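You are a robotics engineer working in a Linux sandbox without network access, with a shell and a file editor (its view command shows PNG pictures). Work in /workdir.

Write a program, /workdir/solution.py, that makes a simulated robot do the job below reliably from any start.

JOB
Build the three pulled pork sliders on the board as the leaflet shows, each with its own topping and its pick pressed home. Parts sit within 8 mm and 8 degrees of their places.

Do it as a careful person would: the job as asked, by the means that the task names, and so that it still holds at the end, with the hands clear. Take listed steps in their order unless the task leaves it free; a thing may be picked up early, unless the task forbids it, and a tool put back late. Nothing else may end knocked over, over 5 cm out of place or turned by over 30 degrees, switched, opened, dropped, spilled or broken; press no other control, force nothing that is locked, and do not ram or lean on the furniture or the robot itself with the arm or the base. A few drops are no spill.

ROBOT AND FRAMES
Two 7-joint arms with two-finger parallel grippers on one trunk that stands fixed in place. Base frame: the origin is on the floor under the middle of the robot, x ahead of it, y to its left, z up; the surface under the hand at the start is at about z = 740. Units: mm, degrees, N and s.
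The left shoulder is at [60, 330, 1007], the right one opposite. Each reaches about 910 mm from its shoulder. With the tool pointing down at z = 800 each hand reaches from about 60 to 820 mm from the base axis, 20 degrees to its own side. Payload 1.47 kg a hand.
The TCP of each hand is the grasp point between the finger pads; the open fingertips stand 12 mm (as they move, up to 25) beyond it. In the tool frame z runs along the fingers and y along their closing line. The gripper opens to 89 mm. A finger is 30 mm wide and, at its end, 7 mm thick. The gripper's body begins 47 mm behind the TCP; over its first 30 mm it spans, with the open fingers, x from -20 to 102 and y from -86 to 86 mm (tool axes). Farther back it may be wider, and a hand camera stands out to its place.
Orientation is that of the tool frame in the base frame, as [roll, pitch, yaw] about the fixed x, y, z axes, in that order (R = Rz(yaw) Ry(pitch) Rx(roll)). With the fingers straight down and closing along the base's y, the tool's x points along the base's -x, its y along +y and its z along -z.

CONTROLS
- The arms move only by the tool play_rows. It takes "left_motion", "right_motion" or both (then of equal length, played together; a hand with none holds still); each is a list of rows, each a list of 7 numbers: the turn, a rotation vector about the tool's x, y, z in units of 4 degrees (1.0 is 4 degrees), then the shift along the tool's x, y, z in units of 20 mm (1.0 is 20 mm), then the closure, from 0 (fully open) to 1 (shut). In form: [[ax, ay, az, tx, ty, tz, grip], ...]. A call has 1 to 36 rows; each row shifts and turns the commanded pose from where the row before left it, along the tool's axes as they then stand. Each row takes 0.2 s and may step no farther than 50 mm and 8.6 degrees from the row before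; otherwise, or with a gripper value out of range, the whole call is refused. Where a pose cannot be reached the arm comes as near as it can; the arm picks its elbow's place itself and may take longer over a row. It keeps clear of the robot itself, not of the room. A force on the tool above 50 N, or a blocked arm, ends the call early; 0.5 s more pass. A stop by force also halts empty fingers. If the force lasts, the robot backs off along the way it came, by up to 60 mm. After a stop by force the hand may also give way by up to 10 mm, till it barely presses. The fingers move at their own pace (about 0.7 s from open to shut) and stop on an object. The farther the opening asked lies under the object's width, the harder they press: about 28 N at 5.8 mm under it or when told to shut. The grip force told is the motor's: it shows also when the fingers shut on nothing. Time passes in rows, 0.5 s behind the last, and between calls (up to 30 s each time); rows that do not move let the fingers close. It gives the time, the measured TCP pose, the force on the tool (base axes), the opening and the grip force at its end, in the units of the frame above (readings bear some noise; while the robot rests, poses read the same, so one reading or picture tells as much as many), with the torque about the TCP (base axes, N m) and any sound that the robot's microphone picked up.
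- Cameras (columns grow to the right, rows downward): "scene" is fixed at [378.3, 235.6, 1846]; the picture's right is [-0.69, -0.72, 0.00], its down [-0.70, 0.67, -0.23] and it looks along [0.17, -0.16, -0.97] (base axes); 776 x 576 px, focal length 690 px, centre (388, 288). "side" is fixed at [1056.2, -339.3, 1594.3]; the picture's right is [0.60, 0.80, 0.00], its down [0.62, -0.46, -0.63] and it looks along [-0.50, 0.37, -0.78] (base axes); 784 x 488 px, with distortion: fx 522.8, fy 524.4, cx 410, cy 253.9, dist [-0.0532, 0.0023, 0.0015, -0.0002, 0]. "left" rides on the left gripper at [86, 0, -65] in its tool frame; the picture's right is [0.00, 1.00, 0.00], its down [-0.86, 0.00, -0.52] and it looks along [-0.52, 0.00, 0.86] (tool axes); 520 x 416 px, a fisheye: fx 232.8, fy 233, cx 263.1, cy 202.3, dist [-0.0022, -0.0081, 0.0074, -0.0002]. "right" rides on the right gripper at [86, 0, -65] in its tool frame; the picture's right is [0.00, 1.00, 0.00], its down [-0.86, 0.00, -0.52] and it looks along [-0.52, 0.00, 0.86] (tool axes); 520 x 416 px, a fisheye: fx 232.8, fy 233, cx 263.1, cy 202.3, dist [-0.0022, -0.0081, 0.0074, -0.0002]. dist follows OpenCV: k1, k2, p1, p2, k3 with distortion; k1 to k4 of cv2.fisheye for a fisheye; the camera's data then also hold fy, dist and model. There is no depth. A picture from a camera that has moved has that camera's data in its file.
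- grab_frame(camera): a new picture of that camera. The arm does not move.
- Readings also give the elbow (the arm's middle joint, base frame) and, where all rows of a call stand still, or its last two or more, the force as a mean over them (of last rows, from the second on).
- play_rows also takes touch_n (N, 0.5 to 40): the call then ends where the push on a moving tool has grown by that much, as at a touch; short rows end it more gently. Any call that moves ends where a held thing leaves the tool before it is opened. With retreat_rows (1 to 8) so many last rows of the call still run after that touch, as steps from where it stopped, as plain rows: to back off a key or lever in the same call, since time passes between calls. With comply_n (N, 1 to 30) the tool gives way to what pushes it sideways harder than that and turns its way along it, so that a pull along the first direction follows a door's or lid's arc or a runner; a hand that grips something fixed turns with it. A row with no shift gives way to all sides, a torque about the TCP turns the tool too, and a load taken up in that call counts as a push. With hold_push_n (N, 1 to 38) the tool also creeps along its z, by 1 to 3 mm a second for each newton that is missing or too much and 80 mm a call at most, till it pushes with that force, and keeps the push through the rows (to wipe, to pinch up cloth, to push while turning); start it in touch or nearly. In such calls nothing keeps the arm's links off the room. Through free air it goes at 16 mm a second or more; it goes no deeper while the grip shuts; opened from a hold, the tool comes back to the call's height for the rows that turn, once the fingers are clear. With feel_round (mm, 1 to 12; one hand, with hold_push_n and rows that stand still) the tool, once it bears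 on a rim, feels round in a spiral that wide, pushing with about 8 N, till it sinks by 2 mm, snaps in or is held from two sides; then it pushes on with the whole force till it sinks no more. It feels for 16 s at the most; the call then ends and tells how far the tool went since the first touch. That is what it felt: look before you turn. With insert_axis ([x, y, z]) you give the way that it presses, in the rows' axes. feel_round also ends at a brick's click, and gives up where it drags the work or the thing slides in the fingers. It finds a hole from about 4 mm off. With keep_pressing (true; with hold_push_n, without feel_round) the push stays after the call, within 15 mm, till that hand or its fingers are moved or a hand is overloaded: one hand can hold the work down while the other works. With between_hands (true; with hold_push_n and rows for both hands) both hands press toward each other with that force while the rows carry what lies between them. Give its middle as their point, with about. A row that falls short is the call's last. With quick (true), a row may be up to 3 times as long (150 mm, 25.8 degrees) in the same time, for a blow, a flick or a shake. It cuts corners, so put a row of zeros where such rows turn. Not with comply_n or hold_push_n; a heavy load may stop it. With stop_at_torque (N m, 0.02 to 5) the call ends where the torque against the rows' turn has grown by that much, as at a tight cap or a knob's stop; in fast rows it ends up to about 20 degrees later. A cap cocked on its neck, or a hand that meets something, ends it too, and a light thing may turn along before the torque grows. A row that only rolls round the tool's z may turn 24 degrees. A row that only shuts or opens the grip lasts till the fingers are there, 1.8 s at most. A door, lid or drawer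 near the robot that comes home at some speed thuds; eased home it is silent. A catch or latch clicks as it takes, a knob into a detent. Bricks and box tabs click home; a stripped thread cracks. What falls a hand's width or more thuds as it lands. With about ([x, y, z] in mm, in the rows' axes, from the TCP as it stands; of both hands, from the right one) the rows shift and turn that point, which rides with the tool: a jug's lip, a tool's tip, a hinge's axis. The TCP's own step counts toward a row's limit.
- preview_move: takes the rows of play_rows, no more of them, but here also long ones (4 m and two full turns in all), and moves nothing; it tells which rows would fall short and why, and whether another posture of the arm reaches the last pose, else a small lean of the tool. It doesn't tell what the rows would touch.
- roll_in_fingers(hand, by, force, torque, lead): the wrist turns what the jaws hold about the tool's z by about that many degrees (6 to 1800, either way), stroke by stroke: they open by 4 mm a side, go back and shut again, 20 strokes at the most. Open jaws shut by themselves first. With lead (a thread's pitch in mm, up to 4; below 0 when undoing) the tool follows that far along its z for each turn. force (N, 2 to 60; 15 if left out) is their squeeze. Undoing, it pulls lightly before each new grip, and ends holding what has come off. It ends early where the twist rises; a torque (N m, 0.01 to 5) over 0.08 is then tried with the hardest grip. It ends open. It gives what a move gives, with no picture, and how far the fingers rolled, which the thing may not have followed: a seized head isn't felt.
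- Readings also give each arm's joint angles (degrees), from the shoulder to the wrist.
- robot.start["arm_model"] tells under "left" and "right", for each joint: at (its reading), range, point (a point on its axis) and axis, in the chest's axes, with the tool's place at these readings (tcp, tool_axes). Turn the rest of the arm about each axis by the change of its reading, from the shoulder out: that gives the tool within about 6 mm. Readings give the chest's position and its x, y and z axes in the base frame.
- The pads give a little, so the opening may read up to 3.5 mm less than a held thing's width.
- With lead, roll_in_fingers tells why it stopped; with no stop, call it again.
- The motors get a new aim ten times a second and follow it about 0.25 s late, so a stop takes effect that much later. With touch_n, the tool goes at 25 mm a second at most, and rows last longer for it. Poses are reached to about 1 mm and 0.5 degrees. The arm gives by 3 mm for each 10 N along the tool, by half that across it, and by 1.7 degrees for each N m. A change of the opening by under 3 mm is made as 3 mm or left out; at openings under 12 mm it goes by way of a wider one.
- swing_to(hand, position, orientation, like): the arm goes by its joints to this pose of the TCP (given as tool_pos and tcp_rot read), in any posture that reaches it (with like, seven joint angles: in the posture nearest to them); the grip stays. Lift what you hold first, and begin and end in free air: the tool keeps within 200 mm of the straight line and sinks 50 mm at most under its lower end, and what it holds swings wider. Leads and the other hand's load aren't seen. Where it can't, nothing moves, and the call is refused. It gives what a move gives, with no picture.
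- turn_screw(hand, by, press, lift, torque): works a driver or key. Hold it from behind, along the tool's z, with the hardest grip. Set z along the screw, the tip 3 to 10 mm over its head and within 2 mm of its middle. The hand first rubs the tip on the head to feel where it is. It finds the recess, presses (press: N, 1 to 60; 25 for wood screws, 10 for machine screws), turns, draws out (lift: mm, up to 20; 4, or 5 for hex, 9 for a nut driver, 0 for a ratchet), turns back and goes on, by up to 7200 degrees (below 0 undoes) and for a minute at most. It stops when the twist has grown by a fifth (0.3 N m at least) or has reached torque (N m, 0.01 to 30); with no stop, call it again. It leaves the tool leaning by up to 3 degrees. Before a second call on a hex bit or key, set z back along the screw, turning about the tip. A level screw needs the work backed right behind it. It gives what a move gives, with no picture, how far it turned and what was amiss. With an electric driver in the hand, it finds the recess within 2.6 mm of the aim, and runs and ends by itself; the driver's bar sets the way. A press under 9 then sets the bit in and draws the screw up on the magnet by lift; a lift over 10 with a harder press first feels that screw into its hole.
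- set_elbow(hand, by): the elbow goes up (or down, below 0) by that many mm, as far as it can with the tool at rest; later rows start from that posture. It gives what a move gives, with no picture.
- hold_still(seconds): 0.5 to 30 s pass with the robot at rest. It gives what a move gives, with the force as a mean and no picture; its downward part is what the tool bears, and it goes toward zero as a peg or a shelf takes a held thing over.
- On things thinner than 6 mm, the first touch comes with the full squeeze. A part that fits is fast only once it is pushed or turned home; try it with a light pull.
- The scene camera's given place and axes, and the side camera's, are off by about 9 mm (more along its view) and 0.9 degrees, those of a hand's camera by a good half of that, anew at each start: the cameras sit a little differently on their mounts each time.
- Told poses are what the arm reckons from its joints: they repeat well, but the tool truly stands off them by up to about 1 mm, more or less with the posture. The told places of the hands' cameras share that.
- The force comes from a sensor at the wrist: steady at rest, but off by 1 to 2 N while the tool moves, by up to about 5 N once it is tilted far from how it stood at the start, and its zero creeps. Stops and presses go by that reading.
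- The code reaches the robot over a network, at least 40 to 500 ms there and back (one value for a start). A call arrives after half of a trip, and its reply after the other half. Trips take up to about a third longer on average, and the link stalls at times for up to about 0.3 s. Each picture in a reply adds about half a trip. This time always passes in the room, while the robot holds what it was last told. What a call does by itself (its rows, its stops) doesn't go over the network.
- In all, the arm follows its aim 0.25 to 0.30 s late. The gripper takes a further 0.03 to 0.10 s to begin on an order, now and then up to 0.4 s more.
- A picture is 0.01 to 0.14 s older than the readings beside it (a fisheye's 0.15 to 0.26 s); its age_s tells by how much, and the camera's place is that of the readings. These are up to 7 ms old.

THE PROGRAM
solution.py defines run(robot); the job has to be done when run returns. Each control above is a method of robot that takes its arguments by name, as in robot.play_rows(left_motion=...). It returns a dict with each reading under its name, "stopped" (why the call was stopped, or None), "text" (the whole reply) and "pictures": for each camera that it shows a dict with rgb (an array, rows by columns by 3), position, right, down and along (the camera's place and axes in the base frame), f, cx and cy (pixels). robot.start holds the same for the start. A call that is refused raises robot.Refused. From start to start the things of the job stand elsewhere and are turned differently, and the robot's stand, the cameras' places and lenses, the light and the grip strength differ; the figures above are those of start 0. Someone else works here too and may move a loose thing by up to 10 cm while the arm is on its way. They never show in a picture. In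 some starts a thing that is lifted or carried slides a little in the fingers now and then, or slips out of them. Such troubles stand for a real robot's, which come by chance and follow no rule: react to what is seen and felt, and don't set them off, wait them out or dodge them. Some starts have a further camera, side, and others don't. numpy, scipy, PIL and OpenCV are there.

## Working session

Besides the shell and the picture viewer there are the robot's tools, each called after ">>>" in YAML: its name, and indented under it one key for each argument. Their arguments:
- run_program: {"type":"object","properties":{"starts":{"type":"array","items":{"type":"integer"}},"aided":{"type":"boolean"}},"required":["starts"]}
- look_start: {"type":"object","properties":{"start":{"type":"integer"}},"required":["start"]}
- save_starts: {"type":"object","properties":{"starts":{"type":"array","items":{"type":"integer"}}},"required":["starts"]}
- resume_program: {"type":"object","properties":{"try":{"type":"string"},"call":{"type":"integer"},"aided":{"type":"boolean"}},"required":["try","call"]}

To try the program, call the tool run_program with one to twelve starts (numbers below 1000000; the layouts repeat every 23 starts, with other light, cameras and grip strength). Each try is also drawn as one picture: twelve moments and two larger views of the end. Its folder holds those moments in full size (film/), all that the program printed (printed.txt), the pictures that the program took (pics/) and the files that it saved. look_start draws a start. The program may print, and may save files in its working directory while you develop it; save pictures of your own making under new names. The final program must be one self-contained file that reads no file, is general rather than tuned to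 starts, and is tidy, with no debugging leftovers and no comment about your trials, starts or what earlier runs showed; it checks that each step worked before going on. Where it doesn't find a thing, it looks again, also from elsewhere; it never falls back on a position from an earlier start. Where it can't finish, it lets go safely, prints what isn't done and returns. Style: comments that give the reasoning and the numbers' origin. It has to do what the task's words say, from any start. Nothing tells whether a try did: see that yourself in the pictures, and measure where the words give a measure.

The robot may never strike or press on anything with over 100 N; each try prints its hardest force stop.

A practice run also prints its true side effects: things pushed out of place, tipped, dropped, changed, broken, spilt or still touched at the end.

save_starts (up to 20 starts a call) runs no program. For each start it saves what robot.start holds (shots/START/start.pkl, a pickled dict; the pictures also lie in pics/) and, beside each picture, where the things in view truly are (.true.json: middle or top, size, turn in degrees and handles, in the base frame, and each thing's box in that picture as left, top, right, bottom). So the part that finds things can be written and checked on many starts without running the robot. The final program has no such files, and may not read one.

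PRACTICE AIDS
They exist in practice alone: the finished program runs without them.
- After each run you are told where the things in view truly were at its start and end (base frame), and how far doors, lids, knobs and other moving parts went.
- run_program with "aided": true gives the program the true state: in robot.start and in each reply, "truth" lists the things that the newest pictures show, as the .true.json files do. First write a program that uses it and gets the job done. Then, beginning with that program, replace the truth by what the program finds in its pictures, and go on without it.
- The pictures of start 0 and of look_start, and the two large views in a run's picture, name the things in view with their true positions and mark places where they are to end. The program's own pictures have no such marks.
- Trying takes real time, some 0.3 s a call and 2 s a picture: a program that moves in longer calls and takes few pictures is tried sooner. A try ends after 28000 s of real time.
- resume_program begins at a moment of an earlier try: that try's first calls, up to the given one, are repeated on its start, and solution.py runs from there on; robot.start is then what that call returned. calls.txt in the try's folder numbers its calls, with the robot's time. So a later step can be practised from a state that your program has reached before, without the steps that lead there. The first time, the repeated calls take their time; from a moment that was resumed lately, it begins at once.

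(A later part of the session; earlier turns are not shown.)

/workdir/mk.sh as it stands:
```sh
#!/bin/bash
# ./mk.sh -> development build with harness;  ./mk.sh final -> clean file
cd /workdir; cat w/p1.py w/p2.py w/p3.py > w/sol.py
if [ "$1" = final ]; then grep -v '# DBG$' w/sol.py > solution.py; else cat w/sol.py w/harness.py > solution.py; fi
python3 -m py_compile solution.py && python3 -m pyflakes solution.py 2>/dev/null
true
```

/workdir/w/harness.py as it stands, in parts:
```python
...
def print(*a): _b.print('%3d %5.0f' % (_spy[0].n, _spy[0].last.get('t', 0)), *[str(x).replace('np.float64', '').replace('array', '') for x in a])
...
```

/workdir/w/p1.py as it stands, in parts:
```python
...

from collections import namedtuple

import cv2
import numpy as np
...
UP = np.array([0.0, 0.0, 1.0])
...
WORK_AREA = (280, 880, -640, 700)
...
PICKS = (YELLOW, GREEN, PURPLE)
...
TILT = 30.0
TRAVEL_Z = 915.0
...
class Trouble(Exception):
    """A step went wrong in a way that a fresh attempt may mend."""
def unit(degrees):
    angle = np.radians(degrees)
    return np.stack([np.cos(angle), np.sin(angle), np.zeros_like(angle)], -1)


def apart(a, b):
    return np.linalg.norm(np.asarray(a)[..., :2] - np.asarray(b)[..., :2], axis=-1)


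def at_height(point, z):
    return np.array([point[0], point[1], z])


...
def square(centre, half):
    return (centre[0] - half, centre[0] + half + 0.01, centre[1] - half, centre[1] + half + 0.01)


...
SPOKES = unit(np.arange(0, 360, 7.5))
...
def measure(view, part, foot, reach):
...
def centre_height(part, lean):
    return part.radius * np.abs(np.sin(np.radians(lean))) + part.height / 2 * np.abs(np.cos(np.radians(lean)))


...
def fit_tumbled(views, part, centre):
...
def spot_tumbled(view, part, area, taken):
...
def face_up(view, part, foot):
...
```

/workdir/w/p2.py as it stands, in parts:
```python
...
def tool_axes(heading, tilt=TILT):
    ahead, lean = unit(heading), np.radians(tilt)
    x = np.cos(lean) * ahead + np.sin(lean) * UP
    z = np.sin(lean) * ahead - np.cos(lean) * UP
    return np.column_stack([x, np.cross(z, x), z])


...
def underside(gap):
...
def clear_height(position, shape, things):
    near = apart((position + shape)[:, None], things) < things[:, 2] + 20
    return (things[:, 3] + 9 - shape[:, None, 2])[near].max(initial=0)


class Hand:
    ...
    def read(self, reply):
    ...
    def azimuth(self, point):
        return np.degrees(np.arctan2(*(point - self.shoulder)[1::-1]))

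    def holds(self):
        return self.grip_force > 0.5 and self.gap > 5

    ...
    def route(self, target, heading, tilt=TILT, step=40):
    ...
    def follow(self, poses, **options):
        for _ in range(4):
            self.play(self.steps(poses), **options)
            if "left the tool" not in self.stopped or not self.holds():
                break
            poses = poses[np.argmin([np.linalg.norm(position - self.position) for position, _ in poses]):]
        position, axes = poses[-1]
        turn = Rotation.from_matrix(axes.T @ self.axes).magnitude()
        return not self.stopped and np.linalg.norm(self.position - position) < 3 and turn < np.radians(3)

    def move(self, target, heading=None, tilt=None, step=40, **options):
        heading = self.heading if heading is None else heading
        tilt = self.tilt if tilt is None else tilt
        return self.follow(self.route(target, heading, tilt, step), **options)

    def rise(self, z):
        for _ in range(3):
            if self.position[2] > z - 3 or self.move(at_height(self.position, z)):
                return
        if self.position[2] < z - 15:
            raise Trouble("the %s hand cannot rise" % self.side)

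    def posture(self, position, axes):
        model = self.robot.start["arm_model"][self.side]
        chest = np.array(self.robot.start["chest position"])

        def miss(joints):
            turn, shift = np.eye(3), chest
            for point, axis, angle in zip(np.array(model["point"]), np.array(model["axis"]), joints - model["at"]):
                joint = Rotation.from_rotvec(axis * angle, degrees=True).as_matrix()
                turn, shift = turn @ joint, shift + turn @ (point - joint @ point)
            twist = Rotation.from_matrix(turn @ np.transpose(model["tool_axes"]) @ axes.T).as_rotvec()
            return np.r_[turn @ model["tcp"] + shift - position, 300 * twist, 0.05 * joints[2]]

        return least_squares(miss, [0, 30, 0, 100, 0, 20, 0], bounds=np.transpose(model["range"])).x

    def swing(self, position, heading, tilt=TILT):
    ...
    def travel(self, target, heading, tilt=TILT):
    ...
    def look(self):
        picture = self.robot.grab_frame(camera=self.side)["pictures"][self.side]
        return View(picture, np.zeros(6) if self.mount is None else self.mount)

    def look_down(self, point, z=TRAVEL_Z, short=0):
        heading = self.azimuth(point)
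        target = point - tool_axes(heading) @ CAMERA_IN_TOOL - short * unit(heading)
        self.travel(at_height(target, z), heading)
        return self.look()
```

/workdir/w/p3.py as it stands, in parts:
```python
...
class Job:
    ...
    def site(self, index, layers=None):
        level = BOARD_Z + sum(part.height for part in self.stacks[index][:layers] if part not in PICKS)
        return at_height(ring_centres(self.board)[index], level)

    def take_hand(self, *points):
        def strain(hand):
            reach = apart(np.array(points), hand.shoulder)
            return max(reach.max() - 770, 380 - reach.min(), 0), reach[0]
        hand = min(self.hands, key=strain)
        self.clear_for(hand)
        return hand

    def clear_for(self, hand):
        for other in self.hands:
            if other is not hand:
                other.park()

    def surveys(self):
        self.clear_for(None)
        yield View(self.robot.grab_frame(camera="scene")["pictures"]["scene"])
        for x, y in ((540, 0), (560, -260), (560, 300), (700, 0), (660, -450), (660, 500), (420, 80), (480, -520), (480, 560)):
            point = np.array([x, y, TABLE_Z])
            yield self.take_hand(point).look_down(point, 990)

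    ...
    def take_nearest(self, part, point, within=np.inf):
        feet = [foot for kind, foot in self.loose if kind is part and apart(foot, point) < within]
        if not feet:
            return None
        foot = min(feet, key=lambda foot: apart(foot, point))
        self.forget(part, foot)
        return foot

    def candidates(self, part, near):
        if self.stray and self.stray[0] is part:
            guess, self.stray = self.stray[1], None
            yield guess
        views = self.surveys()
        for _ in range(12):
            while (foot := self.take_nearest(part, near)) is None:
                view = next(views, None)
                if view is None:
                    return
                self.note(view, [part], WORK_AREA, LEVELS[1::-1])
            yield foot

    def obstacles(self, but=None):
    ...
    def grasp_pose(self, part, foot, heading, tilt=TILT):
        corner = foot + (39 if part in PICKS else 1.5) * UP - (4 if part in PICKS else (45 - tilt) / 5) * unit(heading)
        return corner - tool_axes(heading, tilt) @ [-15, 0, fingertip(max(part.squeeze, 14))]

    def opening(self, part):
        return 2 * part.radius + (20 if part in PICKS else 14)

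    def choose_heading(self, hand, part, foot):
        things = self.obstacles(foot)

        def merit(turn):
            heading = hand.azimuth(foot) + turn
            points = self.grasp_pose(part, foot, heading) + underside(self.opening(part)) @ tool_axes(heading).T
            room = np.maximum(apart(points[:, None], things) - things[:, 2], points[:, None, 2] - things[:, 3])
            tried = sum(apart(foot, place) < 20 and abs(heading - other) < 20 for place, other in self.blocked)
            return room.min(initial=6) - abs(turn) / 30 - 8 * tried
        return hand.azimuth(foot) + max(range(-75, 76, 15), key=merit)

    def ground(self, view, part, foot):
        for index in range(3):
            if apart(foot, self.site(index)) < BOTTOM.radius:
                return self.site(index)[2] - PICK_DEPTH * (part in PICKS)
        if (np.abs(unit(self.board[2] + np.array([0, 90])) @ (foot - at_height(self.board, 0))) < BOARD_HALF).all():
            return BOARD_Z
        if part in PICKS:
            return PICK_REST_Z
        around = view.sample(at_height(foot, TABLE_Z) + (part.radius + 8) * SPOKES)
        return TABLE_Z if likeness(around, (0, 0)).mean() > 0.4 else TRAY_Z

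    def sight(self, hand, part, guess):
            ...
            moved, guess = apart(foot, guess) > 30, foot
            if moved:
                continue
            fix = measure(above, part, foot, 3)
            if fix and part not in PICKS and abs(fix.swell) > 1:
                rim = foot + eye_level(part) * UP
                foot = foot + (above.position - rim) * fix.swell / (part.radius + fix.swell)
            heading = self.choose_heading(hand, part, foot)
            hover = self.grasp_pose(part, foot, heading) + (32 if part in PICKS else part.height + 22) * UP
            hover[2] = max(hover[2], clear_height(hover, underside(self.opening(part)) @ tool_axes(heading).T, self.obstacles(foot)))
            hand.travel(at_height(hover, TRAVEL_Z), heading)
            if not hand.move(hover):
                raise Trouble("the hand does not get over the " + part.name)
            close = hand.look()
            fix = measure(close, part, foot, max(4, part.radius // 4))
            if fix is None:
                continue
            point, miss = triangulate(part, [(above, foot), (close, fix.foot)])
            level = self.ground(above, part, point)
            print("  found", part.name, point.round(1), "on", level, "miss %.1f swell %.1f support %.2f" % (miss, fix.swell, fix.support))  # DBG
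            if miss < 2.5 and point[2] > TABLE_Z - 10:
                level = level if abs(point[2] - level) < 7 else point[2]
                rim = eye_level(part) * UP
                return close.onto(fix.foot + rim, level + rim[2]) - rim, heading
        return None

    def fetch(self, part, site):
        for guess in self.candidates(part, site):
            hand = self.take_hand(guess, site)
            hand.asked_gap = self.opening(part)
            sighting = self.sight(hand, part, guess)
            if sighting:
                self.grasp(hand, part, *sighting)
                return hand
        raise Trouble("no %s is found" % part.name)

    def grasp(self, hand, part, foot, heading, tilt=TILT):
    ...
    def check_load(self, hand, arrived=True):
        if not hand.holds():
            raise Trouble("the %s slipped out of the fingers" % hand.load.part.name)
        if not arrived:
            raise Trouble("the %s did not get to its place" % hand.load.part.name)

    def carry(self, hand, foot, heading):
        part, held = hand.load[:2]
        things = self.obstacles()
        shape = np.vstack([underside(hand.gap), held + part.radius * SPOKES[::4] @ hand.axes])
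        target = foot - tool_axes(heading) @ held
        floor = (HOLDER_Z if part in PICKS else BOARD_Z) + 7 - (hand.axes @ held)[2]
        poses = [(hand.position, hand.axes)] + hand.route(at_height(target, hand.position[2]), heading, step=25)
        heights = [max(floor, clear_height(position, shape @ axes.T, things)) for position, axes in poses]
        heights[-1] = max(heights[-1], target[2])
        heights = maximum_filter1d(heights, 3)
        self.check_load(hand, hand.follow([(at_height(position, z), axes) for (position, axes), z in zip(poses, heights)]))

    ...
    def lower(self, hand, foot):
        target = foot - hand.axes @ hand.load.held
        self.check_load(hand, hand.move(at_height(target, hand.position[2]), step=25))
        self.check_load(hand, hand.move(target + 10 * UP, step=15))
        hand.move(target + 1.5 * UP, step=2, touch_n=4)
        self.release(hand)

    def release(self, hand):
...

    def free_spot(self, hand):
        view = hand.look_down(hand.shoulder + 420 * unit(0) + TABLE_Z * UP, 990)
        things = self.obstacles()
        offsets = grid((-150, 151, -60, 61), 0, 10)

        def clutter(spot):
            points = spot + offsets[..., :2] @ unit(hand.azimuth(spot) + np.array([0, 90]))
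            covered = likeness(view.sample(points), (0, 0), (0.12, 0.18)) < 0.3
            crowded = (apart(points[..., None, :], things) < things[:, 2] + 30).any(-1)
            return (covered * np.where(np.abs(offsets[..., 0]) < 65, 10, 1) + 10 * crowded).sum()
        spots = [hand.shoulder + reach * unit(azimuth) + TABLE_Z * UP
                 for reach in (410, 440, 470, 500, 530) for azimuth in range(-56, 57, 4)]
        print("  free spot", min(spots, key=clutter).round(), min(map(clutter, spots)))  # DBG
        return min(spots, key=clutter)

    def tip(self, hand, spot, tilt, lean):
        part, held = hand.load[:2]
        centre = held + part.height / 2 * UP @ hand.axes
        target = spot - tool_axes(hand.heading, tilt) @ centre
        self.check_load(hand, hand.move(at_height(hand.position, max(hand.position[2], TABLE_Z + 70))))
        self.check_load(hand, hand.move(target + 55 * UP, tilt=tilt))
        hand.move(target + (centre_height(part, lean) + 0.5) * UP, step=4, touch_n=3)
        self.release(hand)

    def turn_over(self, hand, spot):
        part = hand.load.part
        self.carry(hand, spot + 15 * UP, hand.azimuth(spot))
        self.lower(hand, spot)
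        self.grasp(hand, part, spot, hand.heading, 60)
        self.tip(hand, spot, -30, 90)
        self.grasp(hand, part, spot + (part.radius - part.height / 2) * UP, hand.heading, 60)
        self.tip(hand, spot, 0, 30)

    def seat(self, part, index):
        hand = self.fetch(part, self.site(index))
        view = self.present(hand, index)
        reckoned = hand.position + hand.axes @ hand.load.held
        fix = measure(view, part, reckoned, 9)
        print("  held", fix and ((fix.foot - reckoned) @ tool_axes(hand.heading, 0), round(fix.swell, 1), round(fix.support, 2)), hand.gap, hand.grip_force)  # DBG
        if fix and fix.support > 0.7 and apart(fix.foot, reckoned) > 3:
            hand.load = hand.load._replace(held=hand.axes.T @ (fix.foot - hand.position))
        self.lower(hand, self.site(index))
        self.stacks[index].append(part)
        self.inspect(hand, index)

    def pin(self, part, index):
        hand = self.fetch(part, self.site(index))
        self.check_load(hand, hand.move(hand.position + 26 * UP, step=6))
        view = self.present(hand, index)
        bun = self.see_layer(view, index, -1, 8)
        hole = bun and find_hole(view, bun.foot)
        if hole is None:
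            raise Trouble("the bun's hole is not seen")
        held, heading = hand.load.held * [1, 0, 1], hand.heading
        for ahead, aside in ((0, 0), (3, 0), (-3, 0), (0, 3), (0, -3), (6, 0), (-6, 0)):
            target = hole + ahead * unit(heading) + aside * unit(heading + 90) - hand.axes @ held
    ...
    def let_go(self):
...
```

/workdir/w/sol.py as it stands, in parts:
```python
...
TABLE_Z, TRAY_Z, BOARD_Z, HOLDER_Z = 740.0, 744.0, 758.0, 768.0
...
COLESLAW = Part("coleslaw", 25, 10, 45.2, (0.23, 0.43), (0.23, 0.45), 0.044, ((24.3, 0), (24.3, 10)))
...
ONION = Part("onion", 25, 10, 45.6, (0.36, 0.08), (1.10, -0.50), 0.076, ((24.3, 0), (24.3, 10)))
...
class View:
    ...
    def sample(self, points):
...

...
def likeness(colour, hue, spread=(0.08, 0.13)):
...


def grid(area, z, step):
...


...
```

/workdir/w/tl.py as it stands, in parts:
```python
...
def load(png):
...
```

```bash
cd /workdir && python3 - <<'E'
p=open('w/p3.py').read()

# heading choice split into a merit that other callers can use
a=p.index("    def choose_heading("); b=p.index("    def ground(")
p=p[:a]+'''    def merit(self, hand, part, foot, turn):
        things = self.obstacles(foot)
        heading = hand.azimuth(foot) + turn
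        points = self.grasp_pose(part, foot, heading) + underside(self.opening(part)) @ tool_axes(heading).T
        room = np.maximum(apart(points[:, None], things) - things[:, 2], points[:, None, 2] - things[:, 3])
        tried = sum(apart(foot, place) < 20 and abs(heading - other) < 20 for place, other in self.blocked)
        return room.min(initial=6) - abs(turn) / 30 - 8 * tried

    def choose_heading(self, hand, part, foot):
        return hand.azimuth(foot) + max(range(-75, 76, 15), key=lambda turn: self.merit(hand, part, foot, turn))

    def hover(self, hand, part, foot, heading):
        hand.asked_gap = self.opening(part)
        target = self.grasp_pose(part, foot, heading) + (32 if part in PICKS else part.height + 22) * UP
        shape = underside(hand.asked_gap) @ tool_axes(heading).T
        target[2] = max(target[2], clear_height(target, shape, self.obstacles(foot)))
        hand.travel(at_height(target, TRAVEL_Z), heading)
        if not hand.move(target):
            raise Trouble("the hand does not get over the " + part.name)
        return hand.look()

'''+p[b:]
a=p.index("            hover = self.grasp_pose"); b=p.index("            fix = measure(close")
p=p[:a]+"            close = self.hover(hand, part, foot, heading)\n"+p[b:]
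p=p.replace('''            guess, self.stray = self.stray[1], None
            yield guess
''','''            guess = self.stray[1] if part in PICKS else self.recover(*self.stray)
            self.stray = None
            if guess is not None:
                yield guess
''')
p=p.replace('''        raise Trouble("no %s is found" % part.name)''','''        self.stray = part, site
        raise Trouble("no %s is found" % part.name)''')
a=p.index("    def tip("); b=p.index("    def seat(")
p=p[:a]+'''    def tip(self, hand, spot, tilt, lean):
        part, held = hand.load[:2]
        centre = held + part.height / 2 * UP @ hand.axes
        self.check_load(hand, hand.move(hand.position + 30 * UP, step=15))
        self.carry(hand, spot + 55 * UP, hand.azimuth(spot), hand.tilt, 20)
        target = spot - tool_axes(hand.heading, tilt) @ centre
        self.check_load(hand, hand.move(target + 55 * UP, tilt=tilt))
        hand.move(target + (centre_height(part, lean) - 1) * UP, step=4, touch_n=3)

    def turn_over(self, hand, part, foot, heading):
        spot = self.free_spot(hand)
        self.hover(hand, part, foot, heading)
        self.grasp(hand, part, foot, heading)
        self.carry(hand, spot + 15 * UP, hand.azimuth(spot))
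        self.lower(hand, spot)
        self.grasp(hand, part, spot, hand.heading, 60)
        self.tip(hand, spot, -30, 90)
        hand.move(hand.position + 24 * unit(hand.heading), step=4)
        self.release(hand)
        return spot + 35 * unit(hand.heading)

    def lay_flat(self, part, centre, axis):
        lean, downhill = np.degrees([np.arccos(axis[2]), np.arctan2(axis[1], axis[0])])
        foot = centre - min(centre_height(part, lean), 9.5) * UP
        options = [(hand, np.clip((downhill - hand.azimuth(foot) + 90) % 180 - 90 + off, -80, 80), off)
                   for hand in self.hands for off in (-12, 0, 12)]
        hand, turn, _ = max(options, key=lambda option: self.merit(option[0], part, foot, option[1]) - abs(option[2]) / 4
                            - option[0].strain(foot, 700) / 10)
        heading = hand.azimuth(foot) + turn
        if axis @ unit(heading) > 0:
            lean = -lean if lean < 70 else 180 - lean
        self.clear_for(hand)
        spot = self.free_spot(hand)
        self.hover(hand, part, foot, heading)
        self.grasp(hand, part, foot, heading)
        hand.load = hand.load._replace(held=(centre - part.height / 2 * UP - hand.position) @ hand.axes)
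        tilt = np.clip(TILT - lean, -20, 60)
        print("  laying flat", hand.side, "turn %.0f lean %.0f" % (turn, lean))  # DBG
        self.tip(hand, spot, tilt, lean + tilt - TILT)
        self.release(hand)
        return spot

    def find_tumbled(self, part, guess):
        taken = [foot + part.height / 2 * UP for kind, foot in self.loose if kind is part]
        taken += [self.site(index, stack.index(part)) + part.height / 2 * UP for index, stack in enumerate(self.stacks) if part in stack]
        for view in chain([self.take_hand(guess).look_down(guess, short=20)], self.surveys()):
            area = WORK_AREA if view.position[2] > 1500 else square(view.position, 220)
            found = spot_tumbled(view, part, area, taken)
            if found and found[2] > 0.4:
                hand = self.take_hand(found[0])
                aside = 70 * unit(hand.azimuth(found[0]) + 90)
                views = [hand.look_down(found[0] + k * aside, short=short) for k, short in ((-1, 0), (0, 90), (1, 0))]
                centre, axis, score = fit_tumbled(views, part, found[0])
                print("  tumbled", centre, "lean %.0f towards %.0f score %.2f" % (np.degrees(np.arccos(axis[2])), np.degrees(np.arctan2(axis[1], axis[0])), score))  # DBG
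                if score > 0.4:
                    return hand, views[-1], centre, axis
        return None

    def recover(self, part, guess):
        for _ in range(4):
            found = self.find_tumbled(part, guess)
            if found is None:
                return None
            hand, view, centre, axis = found
            if axis[2] < np.cos(np.radians(22)):
                guess = self.lay_flat(part, centre, axis)
            else:
                foot = self.settle(view, part, centre - part.height / 2 * UP)
                heading = self.choose_heading(hand, part, foot)
                if face_up(self.hover(hand, part, foot, heading), part, foot):
                    return foot
                guess = self.turn_over(hand, part, foot, heading)
            self.stray = part, guess
        raise Trouble("the %s does not come to lie face up" % part.name)

'''+p[b:]
p=p.replace("def carry(self, hand, foot, heading):","def carry(self, hand, foot, heading, tilt=TILT, hang=0):")
p=p.replace("held + part.radius * SPOKES[::4] @ hand.axes])\n        target = foot - tool_axes(heading) @ held","held + (part.radius * SPOKES[::4] - hang * UP) @ hand.axes])\n        target = foot - tool_axes(heading, tilt) @ held")
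p=p.replace("+ 7 - (hand.axes @ held)[2]","+ 7 + hang - (hand.axes @ held)[2]").replace("hand.route(at_height(target, hand.position[2]), heading, step=25)","hand.route(at_height(target, hand.position[2]), heading, tilt, 25)")
p=p.replace('''    def hover(''','''    def settle(self, view, part, foot):
        level = self.ground(view, part, foot)
        return at_height(foot, level) if abs(foot[2] - level) < 7 else foot

    def hover(''')
p=p.replace('''            level = self.ground(above, part, point)
''','''            level = self.settle(above, part, point)[2]
''').replace('''                level = level if abs(point[2] - level) < 7 else point[2]
''','')
p=p.replace('''        def strain(hand):
            reach = apart(np.array(points), hand.shoulder)
            return max(reach.max() - 770, 380 - reach.min(), 0), reach[0]
        hand = min(self.hands, key=strain)
''','''        hand = min(self.hands, key=lambda hand: (hand.strain(np.array(points)), apart(points[0], hand.shoulder)))
''')
open('w/p3.py','w').write(p)

p=open('w/p2.py').read()
p=p.replace('''    def holds(self):''','''    def strain(self, points, limit=770):
        reach = apart(points, self.shoulder)
        return max(np.max(reach) - limit, 380 - np.min(reach), 0)

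    def holds(self):''')
a=p.index("    def rise("); b=p.index("    def posture(")
p=p[:a]+'''    def rise(self, z):
        for tilt in (self.tilt, TILT, TILT):
            if self.position[2] > z - 3 or self.move(at_height(self.position, z), tilt=tilt):
                return
        if self.position[2] < z - 15 and not self.swing(at_height(self.position, z), self.heading):
            raise Trouble("the %s hand cannot rise" % self.side)

'''+p[b:]
open('w/p2.py','w').write(p)
p=open('w/p1.py').read()
p=p.replace("from collections import namedtuple\n","from collections import namedtuple\nfrom itertools import chain\n")
open('w/p1.py','w').write(p)
E
cat > w/x4.py <<'E'
def _truth(self, hand, part, spot_):
    hand.look_down(spot_, short=20)
    ts = sorted([t for t in _spy[0].data[-1]['truth'] if (part.name in t['name']) and t['centre'][2] != 783], key=lambda t: apart(t['centre'], spot_))
    print('TRUTH', [(t['centre'], t['tilt']) for t in ts[:1]])

def _drop(self, part, along, across, z, tilt, flip=False):
    where = at_height(self.board, z) + along * unit(self.board[2]) + across * unit(self.board[2] + 90)
    hand = self.fetch(part, where)
    self.carry(hand, where + 20 * UP, hand.azimuth(where))
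    centre = hand.load.held + part.height / 2 * UP @ hand.axes
    hand.move(where + 20 * UP - tool_axes(hand.heading, tilt) @ centre, tilt=tilt)
    hand.move(hand.position - 20 * UP, touch_n=2)
    self.release(hand); hand.move(hand.position + 20 * UP)
    _truth(self, hand, part, where)
    self.stray = part, where
    for _ in range(3):
        try:
            foot = self.recover(*self.stray); break
        except Trouble as t:
            print('Setback', t); self.let_go(); foot = None
    print('RECOVERED', foot)
    if foot is not None:
        _truth(self, self.take_hand(foot), part, foot)
        self.stray = None; self.loose.append((part, foot))

def _extra(self):
    for case in CASES: _drop(self, *case)
    raise Trouble('end')
E
(cat w/x4.py; echo "CASES = [(COLESLAW, 44, 66, 775, 30), (PICKLE, 44, 0, 815, -10), (ONION, -44, -70, 790, 60), (COLESLAW, -44, 8, 815, 60), (PICKLE, 0, -66, 810, 0)]") > w/x.py; python3 w/res.py 020_start12 133 w/x.py
```

```text
(no output)
```

>>> resume_program:
  try: "020_start12"
  call: 133
  aided: true

```text
start 12: the program ran to its end; ended at 331 s after 81 calls; force stops 0; side effects: none; picture: runs/027_start12/film.png
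truly, at the start (base frame, mm): slider board middle [559.0, 111.0, 749.0], turned -156.0 degrees; bun bottom middle [548.0, 463.0, 752.0], turned -68.0 degrees; pulled pork portion middle [667.0, -151.0, 753.0], turned -83.0 degrees; coleslaw portion middle [453.0, -193.0, 749.0], turned -85.0 degrees; bun top middle [635.0, 499.0, 757.0], turned -68.0 degrees; bun bottom middle [580.0, 385.0, 752.0], turned -68.0 degrees; pulled pork portion middle [678.0, -235.0, 753.0], turned -83.0 degrees; pickle slice middle [459.0, -271.0, 749.0], turned -85.0 degrees; bun top middle [667.0, 420.0, 757.0], turned -68.0 degrees; bun bottom middle [612.0, 306.0, 752.0], turned -68.0 degrees; pulled pork portion middle [689.0, -319.0, 753.0], turned -83.0 degrees; onion slice middle [447.0, -116.0, 749.0], turned -85.0 degrees; bun top middle [699.0, 341.0, 757.0], turned -68.0 degrees; yellow pick middle [768.0, 14.0, 777.0], turned -98.0 degrees; green pick middle [761.0, -30.0, 777.0], turned -98.0 degrees; purple pick middle [774.0, 59.0, 777.0], turned -98.0 degrees
truly, at the end (base frame, mm): slider board middle [559.0, 112.0, 749.0], turned -156.0 degrees; bun bottom middle [477.0, 75.0, 766.0], turned -114.0 degrees; pulled pork portion middle [641.0, 146.0, 783.0], turned -60.0 degrees; coleslaw portion middle [587.0, -437.0, 745.0], turned 177.0 degrees; bun top middle [635.0, 499.0, 757.0], turned -68.0 degrees; bun bottom middle [560.0, 113.0, 766.0], turned -98.0 degrees; pulled pork portion middle [558.0, 111.0, 783.0], turned -50.0 degrees; pickle slice middle [528.0, 65.0, 763.0], turned -35.0 degrees; bun top middle [667.0, 420.0, 757.0], turned -68.0 degrees; bun bottom middle [639.0, 148.0, 766.0], turned -83.0 degrees; pulled pork portion middle [478.0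, 75.0, 783.0], turned -36.0 degrees; onion slice middle [447.0, -116.0, 749.0], turned -85.0 degrees; bun top middle [699.0, 341.0, 757.0], turned -68.0 degrees; yellow pick middle [768.0, 14.0, 777.0], turned -98.0 degrees; green pick middle [761.0, -30.0, 777.0], turned -98.0 degrees; purple pick middle [774.0, 59.0, 777.0], turned -98.0 degrees
                                                                                                                                                                                                                                                                                                                                                                                                                                                                                                                                                                                                                                                                                                                                                                                                                                                                                                                                                                                                                                                                                                                                                                                                                                                                                                                                                                                                                                                                                                                                                                                                                                                                                                                                                                                                                                                                                                                                                                                                                                                                                                                                 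                                                                                                                                                                                                                                                                                                                                                                                                                                                                 .
```

```bash
cd /workdir && cut -c1-150 runs/027_start12/printed.txt | grep -v '~' | head -80
```

```text
139   208   found coleslaw [ 452.7 -193.4  742.8] on 744.0 miss 0.2 swell -0.0 support 0.94
141   212   grip 47.6 3.9 [-0.1 -0.2  0.2]
149   223 TRUTH [([547.0, 31.0, 757.0], 34)]
158   238   tumbled [546.1  30.3 758.8] lean 40 towards -77 score 0.62
160   242   free spot [509. 611. 740.] 0
164   249    >> stopped in row 10 (left hand): the force on the tool changed by as much as  (63.7, 0.5, [546.1, 32.8, 782.9])
164   249 Setback the fingers met something beside the coleslaw
174   262   tumbled [546.3  30.2 757.6] lean 39 towards -77 score 0.62
177   268   free spot [ 578. -440.  740.] 0
182   278   grip 47.6 5.9 [-1.1 -2.3  4.5]
182   278   laying flat right turn 67 lean 39
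185   286    >> stopped in row 3 (right hand): the held thing left the tool; the commanded  (44.7, 0.0, [582.2, -441.4, 817.6])
185   286 Setback the coleslaw slipped out of the fingers
198   303   tumbled [ 585.8 -437.8  746.3] lean 8 towards 16 score 0.70
201   308   grain 0.042
201   308 RECOVERED [ 585.8 -437.8  740. ]
204   311 TRUTH [([587.0, -437.0, 745.0], 0)]
209   316   found pickle [ 458.9 -271.3  745. ] on 744.0 miss 0.8 swell -0.6 support 1.00
211   320   grip 39.3 4.3 [-0.7  0.3  1.1]
212   325    >> stopped in row 20 (right hand): the held thing left the tool; the commanded (36.9, 0.1, [515.1, 91.6, 863.8])
212   325 Stopped because the pickle slipped out of the fingers.
212   325 Not done: coleslaw on slider 1, pickle on slider 2, onion on slider 3, bun top on slider 1, bun top on slider 2, bun top on slider 3, yellow
214   331 mounts [[-3.95, -4.92, 7.5, 0.36, -0.04, 0.06], [4.05, 0.41, -9.79, 0.56, -0.75, -0.6]]
                                                                                                                                                      
```

```bash
cd /workdir && python3 - <<'E'
p=open('w/p3.py').read()
p=p.replace("foot = centre - min(centre_height(part, lean), 9.5) * UP","foot = centre - (part.height / 2 + 1) * UP")
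p=p.replace("        hand.load = hand.load._replace(held=(centre - part.height / 2 * UP - hand.position) @ hand.axes)\n","")
open('w/p3.py','w').write(p)
E
for d in runs/01[235]_*; do echo $d $(grep -c Setback $d/printed.txt) $(grep -B1 'found coleslaw' $d/printed.txt | head -1 | cut -c1-40) $(grep -B1 'found pulled' $d/printed.txt | head -1 | cut -c1-40); done
```

```text
runs/012_start1 1 134 208 inspect 2 pulled pork [-1. 84 131 inspect 2 bun bottom [0.5 0.
runs/012_start3 7 100 155 inspect 0 bun bottom [ 2. -
runs/012_start4 0 142 249 inspect 2 pulled pork [ 2. 93 163 inspect 2 bun bottom [ 0.4 -
runs/013_start10 0 131 209 inspect 2 pulled pork [-2.8 82 131 inspect 2 bun bottom [1. 2.
runs/013_start11 0
runs/013_start12 0
runs/013_start13 0
runs/013_start3 1 167 250 inspect 1 pickle [-0.1 1.4] 84 130 inspect 0 bun bottom [0.8 1.
runs/013_start5 0 165 244 inspect 1 pickle [1.2 0.5] s 82 124 inspect 0 bun bottom [-0.9 -
runs/013_start6 1 175 273 inspect 1 pickle [ 2.1 -0.2] 91 147 ~ AT pulled pork portion [6
runs/013_start7 0
runs/013_start8 0
runs/013_start9 0 131 243 inspect 2 pulled pork [-2. 82 153 inspect 2 bun bottom [ 0.1 -
runs/015_start11 0 131 198 inspect 2 pulled pork [-1.4 82 126 inspect 2 bun bottom [0.4 0.
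runs/015_start12 4 162 239 inspect 2 pulled pork [-1.1 84 125 inspect 2 bun bottom [-0.7
runs/015_start13 15 131 198 inspect 2 pulled pork [-0.5 82 122 inspect 2 bun bottom [1.7 2.
runs/015_start14 0 134 213 inspect 2 pulled pork [-1.3 85 135 inspect 2 bun bottom [-0.2 -
runs/015_start15 6 87 135 inspect 2 bun bottom [0.4 1.
runs/015_start16 1 146 245 inspect 2 pulled pork [-0.7 82 138 inspect 2 bun bottom [0.7 0.
runs/015_start17 0 133 211 inspect 2 pulled pork [-2.1 84 135 inspect 2 bun bottom [0.2 0.
runs/015_start18 0 138 217 inspect 2 pulled pork [0.3 3 84 135 inspect 2 bun bottom [-1.7
runs/015_start19 0 173 265 inspect 1 pickle [-1. 1.2] 84 137 inspect 0 bun bottom [-0.
runs/015_start20 0 136 247 inspect 2 pulled pork [-1.7 84 154 inspect 2 bun bottom [-0.7
runs/015_start7 1 141 265 inspect 2 pulled pork [-0.2 84 161 inspect 2 bun bottom [-0.7
runs/015_start8 2 161 291 inspect 2 pulled pork [-1. - 84 154 inspect 2 bun bottom [-0.1
```

```bash
cd /workdir && cat > w/x4.py <<'E'
def _truth(self, hand, part, spot_):
    hand.look_down(spot_, short=20)
    ts = sorted([t for t in _spy[0].data[-1]['truth'] if (part.name in t['name'])], key=lambda t: apart(t['centre'], spot_) + 100 * (abs(t['centre'][2] - 783) < 1 and t['tilt'] < 3))
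    print('TRUTH', [(t['centre'], t['tilt']) for t in ts[:1]])
    return ts[0]

def _drop(self, part, along, across, z, tilt, flip=False):
    where = at_height(self.board, z) + along * unit(self.board[2]) + across * unit(self.board[2] + 90)
    hand = self.fetch(part, where)
    if flip:
        _, _, foot, heading = hand.load; self.release(hand)
        t = _truth(self, hand, part, self.turn_over(hand, part, foot, heading))
        if t['tilt'] < 170: print('FLIP INCOMPLETE'); self.stray = part, np.array(t['centre']); self.recover(*self.stray); return
        foot = np.array(t['centre']) - part.height / 2 * UP; heading = hand.azimuth(foot)
        self.hover(hand, part, foot, heading); self.grasp(hand, part, foot, heading)
    self.carry(hand, where + 20 * UP, hand.azimuth(where))
    centre = hand.load.held + part.height / 2 * UP @ hand.axes
    if apart(where, hand.shoulder) > 560: tilt = max(tilt, 5 if apart(where, hand.shoulder) < 680 else 30)
    hand.move(where + 20 * UP - tool_axes(hand.heading, tilt) @ centre, tilt=tilt)
    hand.move(hand.position - 20 * UP, touch_n=2)
    self.release(hand); hand.move(hand.position + 20 * UP)
    _truth(self, hand, part, where)
    self.stray = part, where
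    for _ in range(3):
        try:
            foot = self.recover(*self.stray); break
        except Trouble as t:
            print('Setback', t); self.let_go(); foot = None
    print('RECOVERED', foot)
    if foot is not None:
        _truth(self, self.take_hand(foot), part, foot)
        self.stray = None; self.loose.append((part, foot))

def _extra(self):
    for case in CASES:
        print('CASE', case[0].name, case[1:])
        try: _drop(self, *case)
        except Trouble as t: print('CASE FAILED', t); self.let_go()
    raise Trouble('end')
E
(cat w/x4.py; echo "CASES = [(COLESLAW, 44, 66, 775, 30, 1), (PICKLE, 44, 0, 815, -10), (ONION, -44, -70, 790, 60, 1), (COLESLAW, -44, 8, 815, 60), (PICKLE, 0, -66, 810, 0, 1), (ONION, 88, 40, 805, 30)]") > w/x.py; python3 w/res.py 015_start17 133 w/x.py
```

```text
(no output)
```

>>> resume_program:
  try: "015_start17"
  call: 133
  aided: true

```text
start 17: the program ran to its end; ended at 1012 s after 464 calls; force stops 0; side effects: none; picture: runs/028_start17/film.png
truly, at the start (base frame, mm): slider board middle [519.0, 100.0, 749.0], turned 68.0 degrees; bun bottom middle [670.0, 530.0, 752.0], turned -107.0 degrees; pulled pork portion middle [767.0, -88.0, 753.0], turned -101.0 degrees; coleslaw portion middle [558.0, -207.0, 749.0], turned -81.0 degrees; bun top middle [760.0, 502.0, 757.0], turned -107.0 degrees; bun bottom middle [645.0, 449.0, 752.0], turned -107.0 degrees; pulled pork portion middle [751.0, -171.0, 753.0], turned -101.0 degrees; pickle slice middle [570.0, -284.0, 749.0], turned -81.0 degrees; bun top middle [734.0, 421.0, 757.0], turned -107.0 degrees; bun bottom middle [620.0, 368.0, 752.0], turned -107.0 degrees; pulled pork portion middle [735.0, -255.0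, 753.0], turned -101.0 degrees; onion slice middle [545.0, -130.0, 749.0], turned -81.0 degrees; bun top middle [709.0, 340.0, 757.0], turned -107.0 degrees; yellow pick middle [742.0, 154.0, 777.0], turned -74.0 degrees; green pick middle [754.0, 111.0, 777.0], turned -74.0 degrees; purple pick middle [729.0, 197.0, 777.0], turned -74.0 degrees
truly, at the end (base frame, mm): slider board middle [519.0, 100.0, 749.0], turned 68.0 degrees; bun bottom middle [485.0, 17.0, 766.0], turned -161.0 degrees; pulled pork portion middle [553.0, 182.0, 783.0], turned -74.0 degrees; coleslaw portion middle [527.0, 622.0, 745.0], turned -120.0 degrees; bun top middle [760.0, 502.0, 757.0], turned -107.0 degrees; bun bottom middle [518.0, 100.0, 766.0], turned -144.0 degrees; pulled pork portion middle [518.0, 102.0, 783.0], turned -70.0 degrees; pickle slice middle [491.0, 69.0, 779.0], turned -8.0 degrees; bun top middle [735.0, 421.0, 757.0], turned -107.0 degrees; bun bottom middle [552.0, 182.0, 766.0], turned -129.0 degrees; pulled pork portion middle [484.0, 16.0, 783.0], turned -65.0 degrees; onion slice middle [352.0, -108.0, 745.0], turned -102.0 degrees; bun top middle [709.0, 340.0, 757.0], turned -107.0 degrees; yellow pick middle [742.0, 154.0, 777.0], turned -74.0 degrees; green pick middle [754.0, 111.0, 777.0], turned -74.0 degrees; purple pick middle [729.0, 197.0, 777.0], turned -74.0 degrees
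                                                                                                                                                                                                                                                                                                                                                                                                                                                                                                                                                                                                                                                                                                                                                                                                                                                                                                                                                                                                                                                                                                                                                                                                                                                                                                                                                                                                                                                                                                                                                                                                                                                                                                                                                                                                                                                                                                                                                                                                                                                                                                                                                                                                                                                                                                                                                                                                                                                                                                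                                                                                                  .
```

```bash
cd /workdir && cut -c1-150 runs/028_start17/printed.txt | grep -v -E '~|found|free spot' | head -90
```

```text
134   211 CASE coleslaw (44, 66, 775, 30, 1)
141   225   grip 47.2 3.3 [0.2 1.6 2.5]
150   237   grip 47.2 4.3 [-0.5  0.7  0.7]
157   248   grip 47.6 5.0 [-0.7  1.1  0.8]
161   257    >> stopped in row 9 (right hand): the force on the tool changed by as much as  (47.6, 5.0, [487.6, -389.9, 775.0])
166   264 TRUTH [([520.0, -394.0, 745.0], 180)]
171   271   grip 48.0 4.5 [-0.5  0.8  0.5]
179   284 TRUTH [([564.0, 33.0, 758.0], 145)]
190   302   tumbled [564.1  33.7 758.5] lean 38 towards -23 score 0.65
197   315   grip 48.0 5.3 [0.5 0.3 0.6]
197   315   laying flat left turn 7 lean -38
211   337   tumbled [ 355.  -110.   746.1] lean 7 towards -105 score 0.70
214   340   grain 0.015
222   355   grip 48.0 5.1 [-0.2  0.2  0.1]
229   371   grip 48.0 4.4 [-0.2  0.3 -0.2]
233   380    >> stopped in row 9 (left hand): the force on the tool changed by as much as w (48.0, 4.8, [502.5, 606.4, 775.7])
244   395   tumbled [475.5 592.3 744.7] lean 4 towards -60 score 0.69
247   400   grain 0.016
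255   414   grip 47.6 5.2 [-0.7  0.1  0.7]
262   430   grip 48.0 4.3 [-0.4  0.1 -0.2]
266   439    >> stopped in row 9 (left hand): the force on the tool changed by as much as w (48.0, 4.2, [368.4, -126.8, 775.3])
269   444    >> left hand out of reach, approached as far as the arm can: row 4 (row 4: the
278   456   tumbled [ 353.4 -105.9  746. ] lean 7 towards -54 score 0.69
281   460   grain 0.014
289   475   grip 47.6 5.1 [-0.4  0.4  0.1]
296   491   grip 48.0 4.2 [-0.1  0.2  0.1]
300   500    >> stopped in row 9 (left hand): the force on the tool changed by as much as w (48.0, 4.0, [502.1, 606.3, 776.4])
302   504 Setback the coleslaw does not come to lie face up
312   518   tumbled [477.  590.5 745.5] lean 5 towards -68 score 0.70
315   522   grain 0.016
323   535   grip 47.6 4.6 [ 0.  -0.3  0. ]
324   543 Setback the coleslaw did not get to its place
326   553    >> stopped in row 10 (left hand): the force on the tool changed by as much as  (47.6, 4.3, [478.4, 589.3, 769.4])
360   638 RECOVERED None
360   638 CASE pickle (44, 0, 815, -10)
368   651   grip 39.2 5.1 [-0.5  0.7  1.1]
376   664 TRUTH [([487.0, 71.0, 781.0], 118)]
385   677   tumbled [487.8  70.9 781.4] lean 61 towards -165 score 0.70
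392   691    >> stopped in row 9 (right hand): the force on the tool changed by as much as  (62.8, 0.6, [486.7, 71.2, 815.9])
392   691 Setback the fingers met something beside the pickle
403   707   tumbled [486.3  72.1 782.6] lean 68 towards -167 score 0.68
409   717    >> stopped in row 8 (left hand): the force on the tool changed by as much as w (62.4, 0.1, [484.9, 72.0, 815.7])
409   717 Setback the fingers met something beside the pickle
421   730   tumbled [488.2  70.8 780.9] lean 60 towards -163 score 0.69
428   743    >> stopped in row 9 (right hand): the force on the tool changed by as much as  (62.0, 0.4, [486.8, 70.9, 815.7])
428   743 Setback the fingers met something beside the pickle
430   746 RECOVERED None
430   746 CASE onion (-44, -70, 790, 60, 1)
437   756   grip 47.6 3.1 [-0.9  0.8  0.7]
446   771   grip 47.6 3.5 [-0.6  0.6  0.3]
447   773    >> stopped in row 9 (right hand): the held thing left the tool; the commanded  (45.2, 0.1, [515.8, -285.8, 793.6])
447   773 CASE FAILED the onion slipped out of the fingers
450   778 CASE coleslaw (-44, 8, 815, 60)
458   788   grip 48.0 4.5 [0.1 0.2 0.4]
466   803 TRUTH [([545.0, 136.0, 797.0], 180)]
474   811   tumbled [544.8 135.5 797.2] lean 6 towards -105 score 0.69
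477   815   grain 0.016
485   826   grip 47.6 5.1 [0.1 0.4 2.4]
492   840   grip 47.6 4.4 [-0.1  0.7 -0.1]
507   864   tumbled [526.6 621.4 747.3] lean 9 towards -63 score 0.70
510   868   grain 0.039
510   868 RECOVERED [526.6 621.4 740. ]
513   871 TRUTH [([527.0, 622.0, 745.0], 0)]
513   871 CASE pickle (0, -66, 810, 0, 1)
541   924 CASE onion (88, 40, 805, 30)
550   937   grip 48.0 4.2 [-1.1  0.5  0.1]
558   948 TRUTH [([520.0, 7.0, 782.0], 64)]
567   960   tumbled [519.8   5.8 779.7] lean 65 towards -9 score 0.50
574   974   grip 48.0 4.5 [0.1 0.4 0.1]
574   974   laying flat left turn 26 lean -65
590  1000   tumbled [ 352.1 -107.7  749.3] lean 15 towards -35 score 0.65
593  1005 RECOVERED [ 352.1 -107.7  740. ]
596  1008 TRUTH [([352.0, -108.0, 745.0], 0)]
596  1008 Stopped because end.
596  1008 Not done: coleslaw on slider 1, pickle on slider 2, onion on slider 3, bun top on slider 1, bun top on slider 2, bun top on slider 3, yellow
597  1012 mounts [[1.5, -5.21, -15.11, 0.07, -0.01, 0.75], [-5.65, 4.38, 1.98, -0.73, -0.16, 0.24]]
                                                                                                                                                      
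```

```bash
cd /workdir && python3 - <<'E'
p=open('w/p3.py').read()
p=p.replace("    def free_spot(self, hand):","    def free_spot(self, hand, stray):")
p=p.replace('''            covered = likeness(view.sample(points), (0, 0), (0.12, 0.18)) < 0.3
''','''            covered = (likeness(view.sample(points), (0, 0), (0.12, 0.18)) < 0.3) & (apart(points, stray) > own)
''').replace('''        things = self.obstacles()
        offsets = grid((-150''','''        things = self.obstacles()
        own = 36 * (stray[2] == TABLE_Z)
        offsets = grid((-150''').replace("+ 10 * crowded).sum()","+ 10 * crowded).sum() + apart(spot, stray) / 10")
p=p.replace("spot = self.free_spot(hand)","spot = self.free_spot(hand, foot)")
open('w/p3.py','w').write(p)
p=open('w/p2.py').read()
p=p.replace('''        return not self.stopped and np.linalg.norm''','''        if not self.stopped and (np.linalg.norm(self.position - position) > 3 or turn > np.radians(3)): print("  short", self.position - position, np.degrees(turn).round(1), self.joints)  # DBG
        return not self.stopped and np.linalg.norm''')
open('w/p2.py','w').write(p)
E
cat > w/x.py <<'E'
def _t(hand, part, tag):
    hand.look()
    ts = sorted([t for t in _spy[0].data[-1]['truth'] if (part.name in t['name'])], key=lambda t: apart(t['centre'], hand.position))
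    t = ts[0]; print('   ', tag, t['tilt'], 'in tool', (t['centre'] - hand.position) @ hand.axes, 'z', t['centre'][2], 'tcp', hand.position[2], 'tilt %.1f' % hand.tilt, hand.force, hand.grip_force)
    return t
def _extra(self):
    for part, hand, spot in ((COLESLAW, self.hands[1], (470, -390)), (COLESLAW, self.hands[1], (470, -390)), (ONION, self.hands[0], (490, 600)), (ONION, self.hands[0], (490, 600)), (ONION, self.hands[0], (490, 600))):
        spot = np.array([*spot, TABLE_Z]); self.clear_for(hand)
        foot = self.take_nearest(part, spot); hand.look_down(foot); t = _t(hand, part, 'start'); foot = np.array(t['centre']) - 5 * UP
        heading = hand.azimuth(foot); self.hover(hand, part, foot, heading); self.grasp(hand, part, foot, heading)
        self.carry(hand, spot + 15 * UP, hand.azimuth(spot))
        self.lower(hand, spot); _t(hand, part, 'put')
        self.grasp(hand, part, spot, hand.heading, 60); _t(hand, part, 'regrasp')
        self.tip(hand, spot, -30, 90); _t(hand, part, 'stood')
        hand.move(hand.position + 24 * unit(hand.heading), step=4); _t(hand, part, 'rolled')
        self.release(hand); t = _t(hand, part, 'released')
        self.loose.append((part, np.array(t['centre']) - 5 * UP))
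    raise Trouble('end')
E
python3 w/res.py 015_start17 133 w/x.py
```

```text
(no output)
```

>>> resume_program:
  try: "015_start17"
  call: 133
  aided: true

```text
start 17: the program ran to its end; ended at 406 s after 141 calls; force stops 0; side effects: none; picture: runs/029_start17/film.png
truly, at the start (base frame, mm): slider board middle [519.0, 100.0, 749.0], turned 68.0 degrees; bun bottom middle [670.0, 530.0, 752.0], turned -107.0 degrees; pulled pork portion middle [767.0, -88.0, 753.0], turned -101.0 degrees; coleslaw portion middle [558.0, -207.0, 749.0], turned -81.0 degrees; bun top middle [760.0, 502.0, 757.0], turned -107.0 degrees; bun bottom middle [645.0, 449.0, 752.0], turned -107.0 degrees; pulled pork portion middle [751.0, -171.0, 753.0], turned -101.0 degrees; pickle slice middle [570.0, -284.0, 749.0], turned -81.0 degrees; bun top middle [734.0, 421.0, 757.0], turned -107.0 degrees; bun bottom middle [620.0, 368.0, 752.0], turned -107.0 degrees; pulled pork portion middle [735.0, -255.0, 753.0], turned -101.0 degrees; onion slice middle [545.0, -130.0, 749.0], turned -81.0 degrees; bun top middle [709.0, 340.0, 757.0], turned -107.0 degrees; yellow pick middle [742.0, 154.0, 777.0], turned -74.0 degrees; green pick middle [754.0, 111.0, 777.0], turned -74.0 degrees; purple pick middle [729.0, 197.0, 777.0], turned -74.0 degrees
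truly, at the end (base frame, mm): slider board middle [519.0, 100.0, 749.0], turned 68.0 degrees; bun bottom middle [485.0, 19.0, 766.0], turned -161.0 degrees; pulled pork portion middle [553.0, 182.0, 783.0], turned -74.0 degrees; coleslaw portion middle [465.0, -391.0, 745.0], turned -89.0 degrees; bun top middle [760.0, 502.0, 757.0], turned -107.0 degrees; bun bottom middle [518.0, 100.0, 766.0], turned -145.0 degrees; pulled pork portion middle [517.0, 102.0, 783.0], turned -70.0 degrees; pickle slice middle [570.0, -284.0, 749.0], turned -81.0 degrees; bun top middle [735.0, 421.0, 757.0], turned -107.0 degrees; bun bottom middle [552.0, 182.0, 766.0], turned -129.0 degrees; pulled pork portion middle [484.0, 17.0, 783.0], turned -65.0 degrees; onion slice middle [528.0, 623.0, 745.0], turned -16.0 degrees; bun top middle [709.0, 340.0, 757.0], turned -107.0 degrees; yellow pick middle [742.0, 154.0, 777.0], turned -74.0 degrees; green pick middle [754.0, 111.0, 777.0], turned -74.0 degrees; purple pick middle [729.0, 197.0, 777.0], turned -74.0 degrees
                                                                                                                                                                                                                                                                                                                                                                                                                                                                                                                                                                                                                                                                                                                                                                                                                                                                                                                                                                                                                                                                                                                                                                                                                                                                                                                                                                         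                                                                                                                                                                                                                                                                                                                                                                                                                                                                                                                                                                                                                                                                                                                                                                                                                                                                                                                                                                                                                                                                                                                                                                                                                         .
```

```bash
cd /workdir && cut -c1-150 runs/029_start17/printed.txt | grep -v -E '~|found|free spot|grip' | head -60
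```

```text
137   216     start 0 in tool [-57.6 -10.9 158.6] z 749.0 tcp 915.3 tilt 29.8 [-0.7  1.   0.3] 0.0
148   231     put 0 in tool [-11.1  -0.1  23.4] z 745.0 tcp 770.8 tilt 30.0 [-0.3  0.8  0.5] 0.0
151   234     regrasp 0 in tool [-13.5  -0.4  18.9] z 745.0 tcp 766.1 tilt 60.1 [-0.4  1.1  1. ] 4.6
156   242     stood 90 in tool [-13.5  -0.5  18.8] z 765.0 tcp 774.5 tilt -30.0 [0.2 0.1 0. ] 5.2
158   245     rolled 111 in tool [-13.1  -0.5  19.3] z 764.0 tcp 774.2 tilt -30.0 [ 0.1  0.  -0.1] 4.5
160   246     released 180 in tool [13.2 -0.5 25.9] z 745.0 tcp 774.0 tilt -30.0 [-0.1  0.1 -0.2] 0.0
164   251     start 180 in tool [-48.7  -0.6 167.8] z 745.0 tcp 914.7 tilt 30.0 [-0.4  0.9  0.5] 0.1
175   264     put 180 in tool [-12.2   0.2  23.8] z 745.0 tcp 771.7 tilt 30.3 [-0.5  0.8  0.7] 0.1
178   268     regrasp 180 in tool [-13.6  -0.   19.1] z 745.0 tcp 766.4 tilt 59.6 [-0.8  1.1  1.1] 5.6
182   277    >> stopped in row 9 (right hand): the force on the tool changed by as much as  (47.6, 5.3, [492.3, -394.4, 775.2])
183   277     stood 90 in tool [-13.5  -0.3  19.7] z 765.0 tcp 775.2 tilt -30.2 [0.  0.3 0.3] 5.3
185   279     rolled 87 in tool [-13.4  -0.2  19.2] z 765.0 tcp 774.9 tilt -30.2 [-0.6  0.1  1.7] 4.9
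187   281     released 180 in tool [-29.4   0.1  51.6] z 745.0 tcp 774.8 tilt -30.2 [ 0.1  0.1 -0.1] 0.0
192   290     start 0 in tool [-60.2   3.6 156. ] z 749.0 tcp 914.3 tilt 29.8 [ 0.3  0.5 -0.3] 0.1
206   316     put 0 in tool [-12.1   0.3  22.9] z 745.0 tcp 770.9 tilt 30.2 [ 0.3  0.1 -0.1] 0.1
209   319     regrasp 0 in tool [-13.1   0.4  19. ] z 745.0 tcp 765.8 tilt 60.0 [ 0.   0.  -0.1] 5.5
213   328    >> stopped in row 9 (left hand): the force on the tool changed by as much as w (48.4, 5.1, [507.4, 612.0, 775.3])
214   328     stood 90 in tool [-12.6   0.2  19.2] z 765.0 tcp 775.3 tilt -30.1 [0.  0.5 0.3] 5.1
216   331     rolled 97 in tool [-13.1   0.3  19.3] z 765.0 tcp 775.1 tilt -30.1 [ 0.  -0.1 -1. ] 4.9
218   332     released 97 in tool [-12.8  -1.1  20.5] z 764.0 tcp 775.3 tilt -30.1 [ 0.3 -0.1 -0.4] 0.1
222   336     start 97 in tool [-38.4  -0.6 152.8] z 764.0 tcp 915.5 tilt 30.0 [-0.1 -0.1 -0.1] 0.0
233   352     put 97 in tool [-2.6  0.6  6.9] z 764.0 tcp 771.3 tilt 30.2 [-0.2 -0.1  0. ] 0.0
236   355     regrasp 97 in tool [ 4.8 -0.1  9.1] z 764.0 tcp 764.4 tilt 60.0 [ 0.2 -1.8  2.7] 4.5
241   363     stood 170 in tool [5.1 0.6 9.6] z 764.0 tcp 774.9 tilt -29.9 [-0.2 -0.1 -1. ] 4.1
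243   366     rolled 170 in tool [ 4.6 -0.2  8.9] z 765.0 tcp 775.0 tilt -29.9 [-0.4  0.3 -0.7] 3.8
245   367     released 180 in tool [15.3  0.9 25.8] z 745.0 tcp 775.0 tilt -29.9 [-0.2  0.3 -0.4] 0.0
249   371     start 180 in tool [-48.9   0.5 168.1] z 745.0 tcp 915.1 tilt 29.9 [-0.2  0.1 -0.1] 0.1
260   385     put 180 in tool [-11.4  -0.4  23.8] z 745.0 tcp 771.3 tilt 30.1 [0.1 0.  0. ] 0.1
263   388     regrasp 180 in tool [-14.    0.6  19.4] z 745.0 tcp 766.9 tilt 59.9 [0.  0.5 0.4] 4.1
268   397     stood 94 in tool [-12.8   0.   19.6] z 764.0 tcp 774.7 tilt -29.7 [-0.7  0.2  1.4] 4.5
270   399     rolled 78 in tool [-13.2   0.4  17.8] z 765.0 tcp 773.9 tilt -29.7 [-0.5  0.  -0.8] 4.2
272   401     released 0 in tool [12.8  1.3 26.2] z 745.0 tcp 774.1 tilt -29.7 [-0.2  0.  -0.8] 0.0
272   401 Stopped because end.
272   401 Not done: coleslaw on slider 1, pickle on slider 2, onion on slider 3, bun top on slider 1, bun top on slider 2, bun top on slider 3, yellow
274   405 mounts [[1.5, -5.21, -15.11, 0.07, -0.01, 0.75], [-5.65, 4.38, 1.98, -0.73, -0.16, 0.24]]
                                                                                                                                                      
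```

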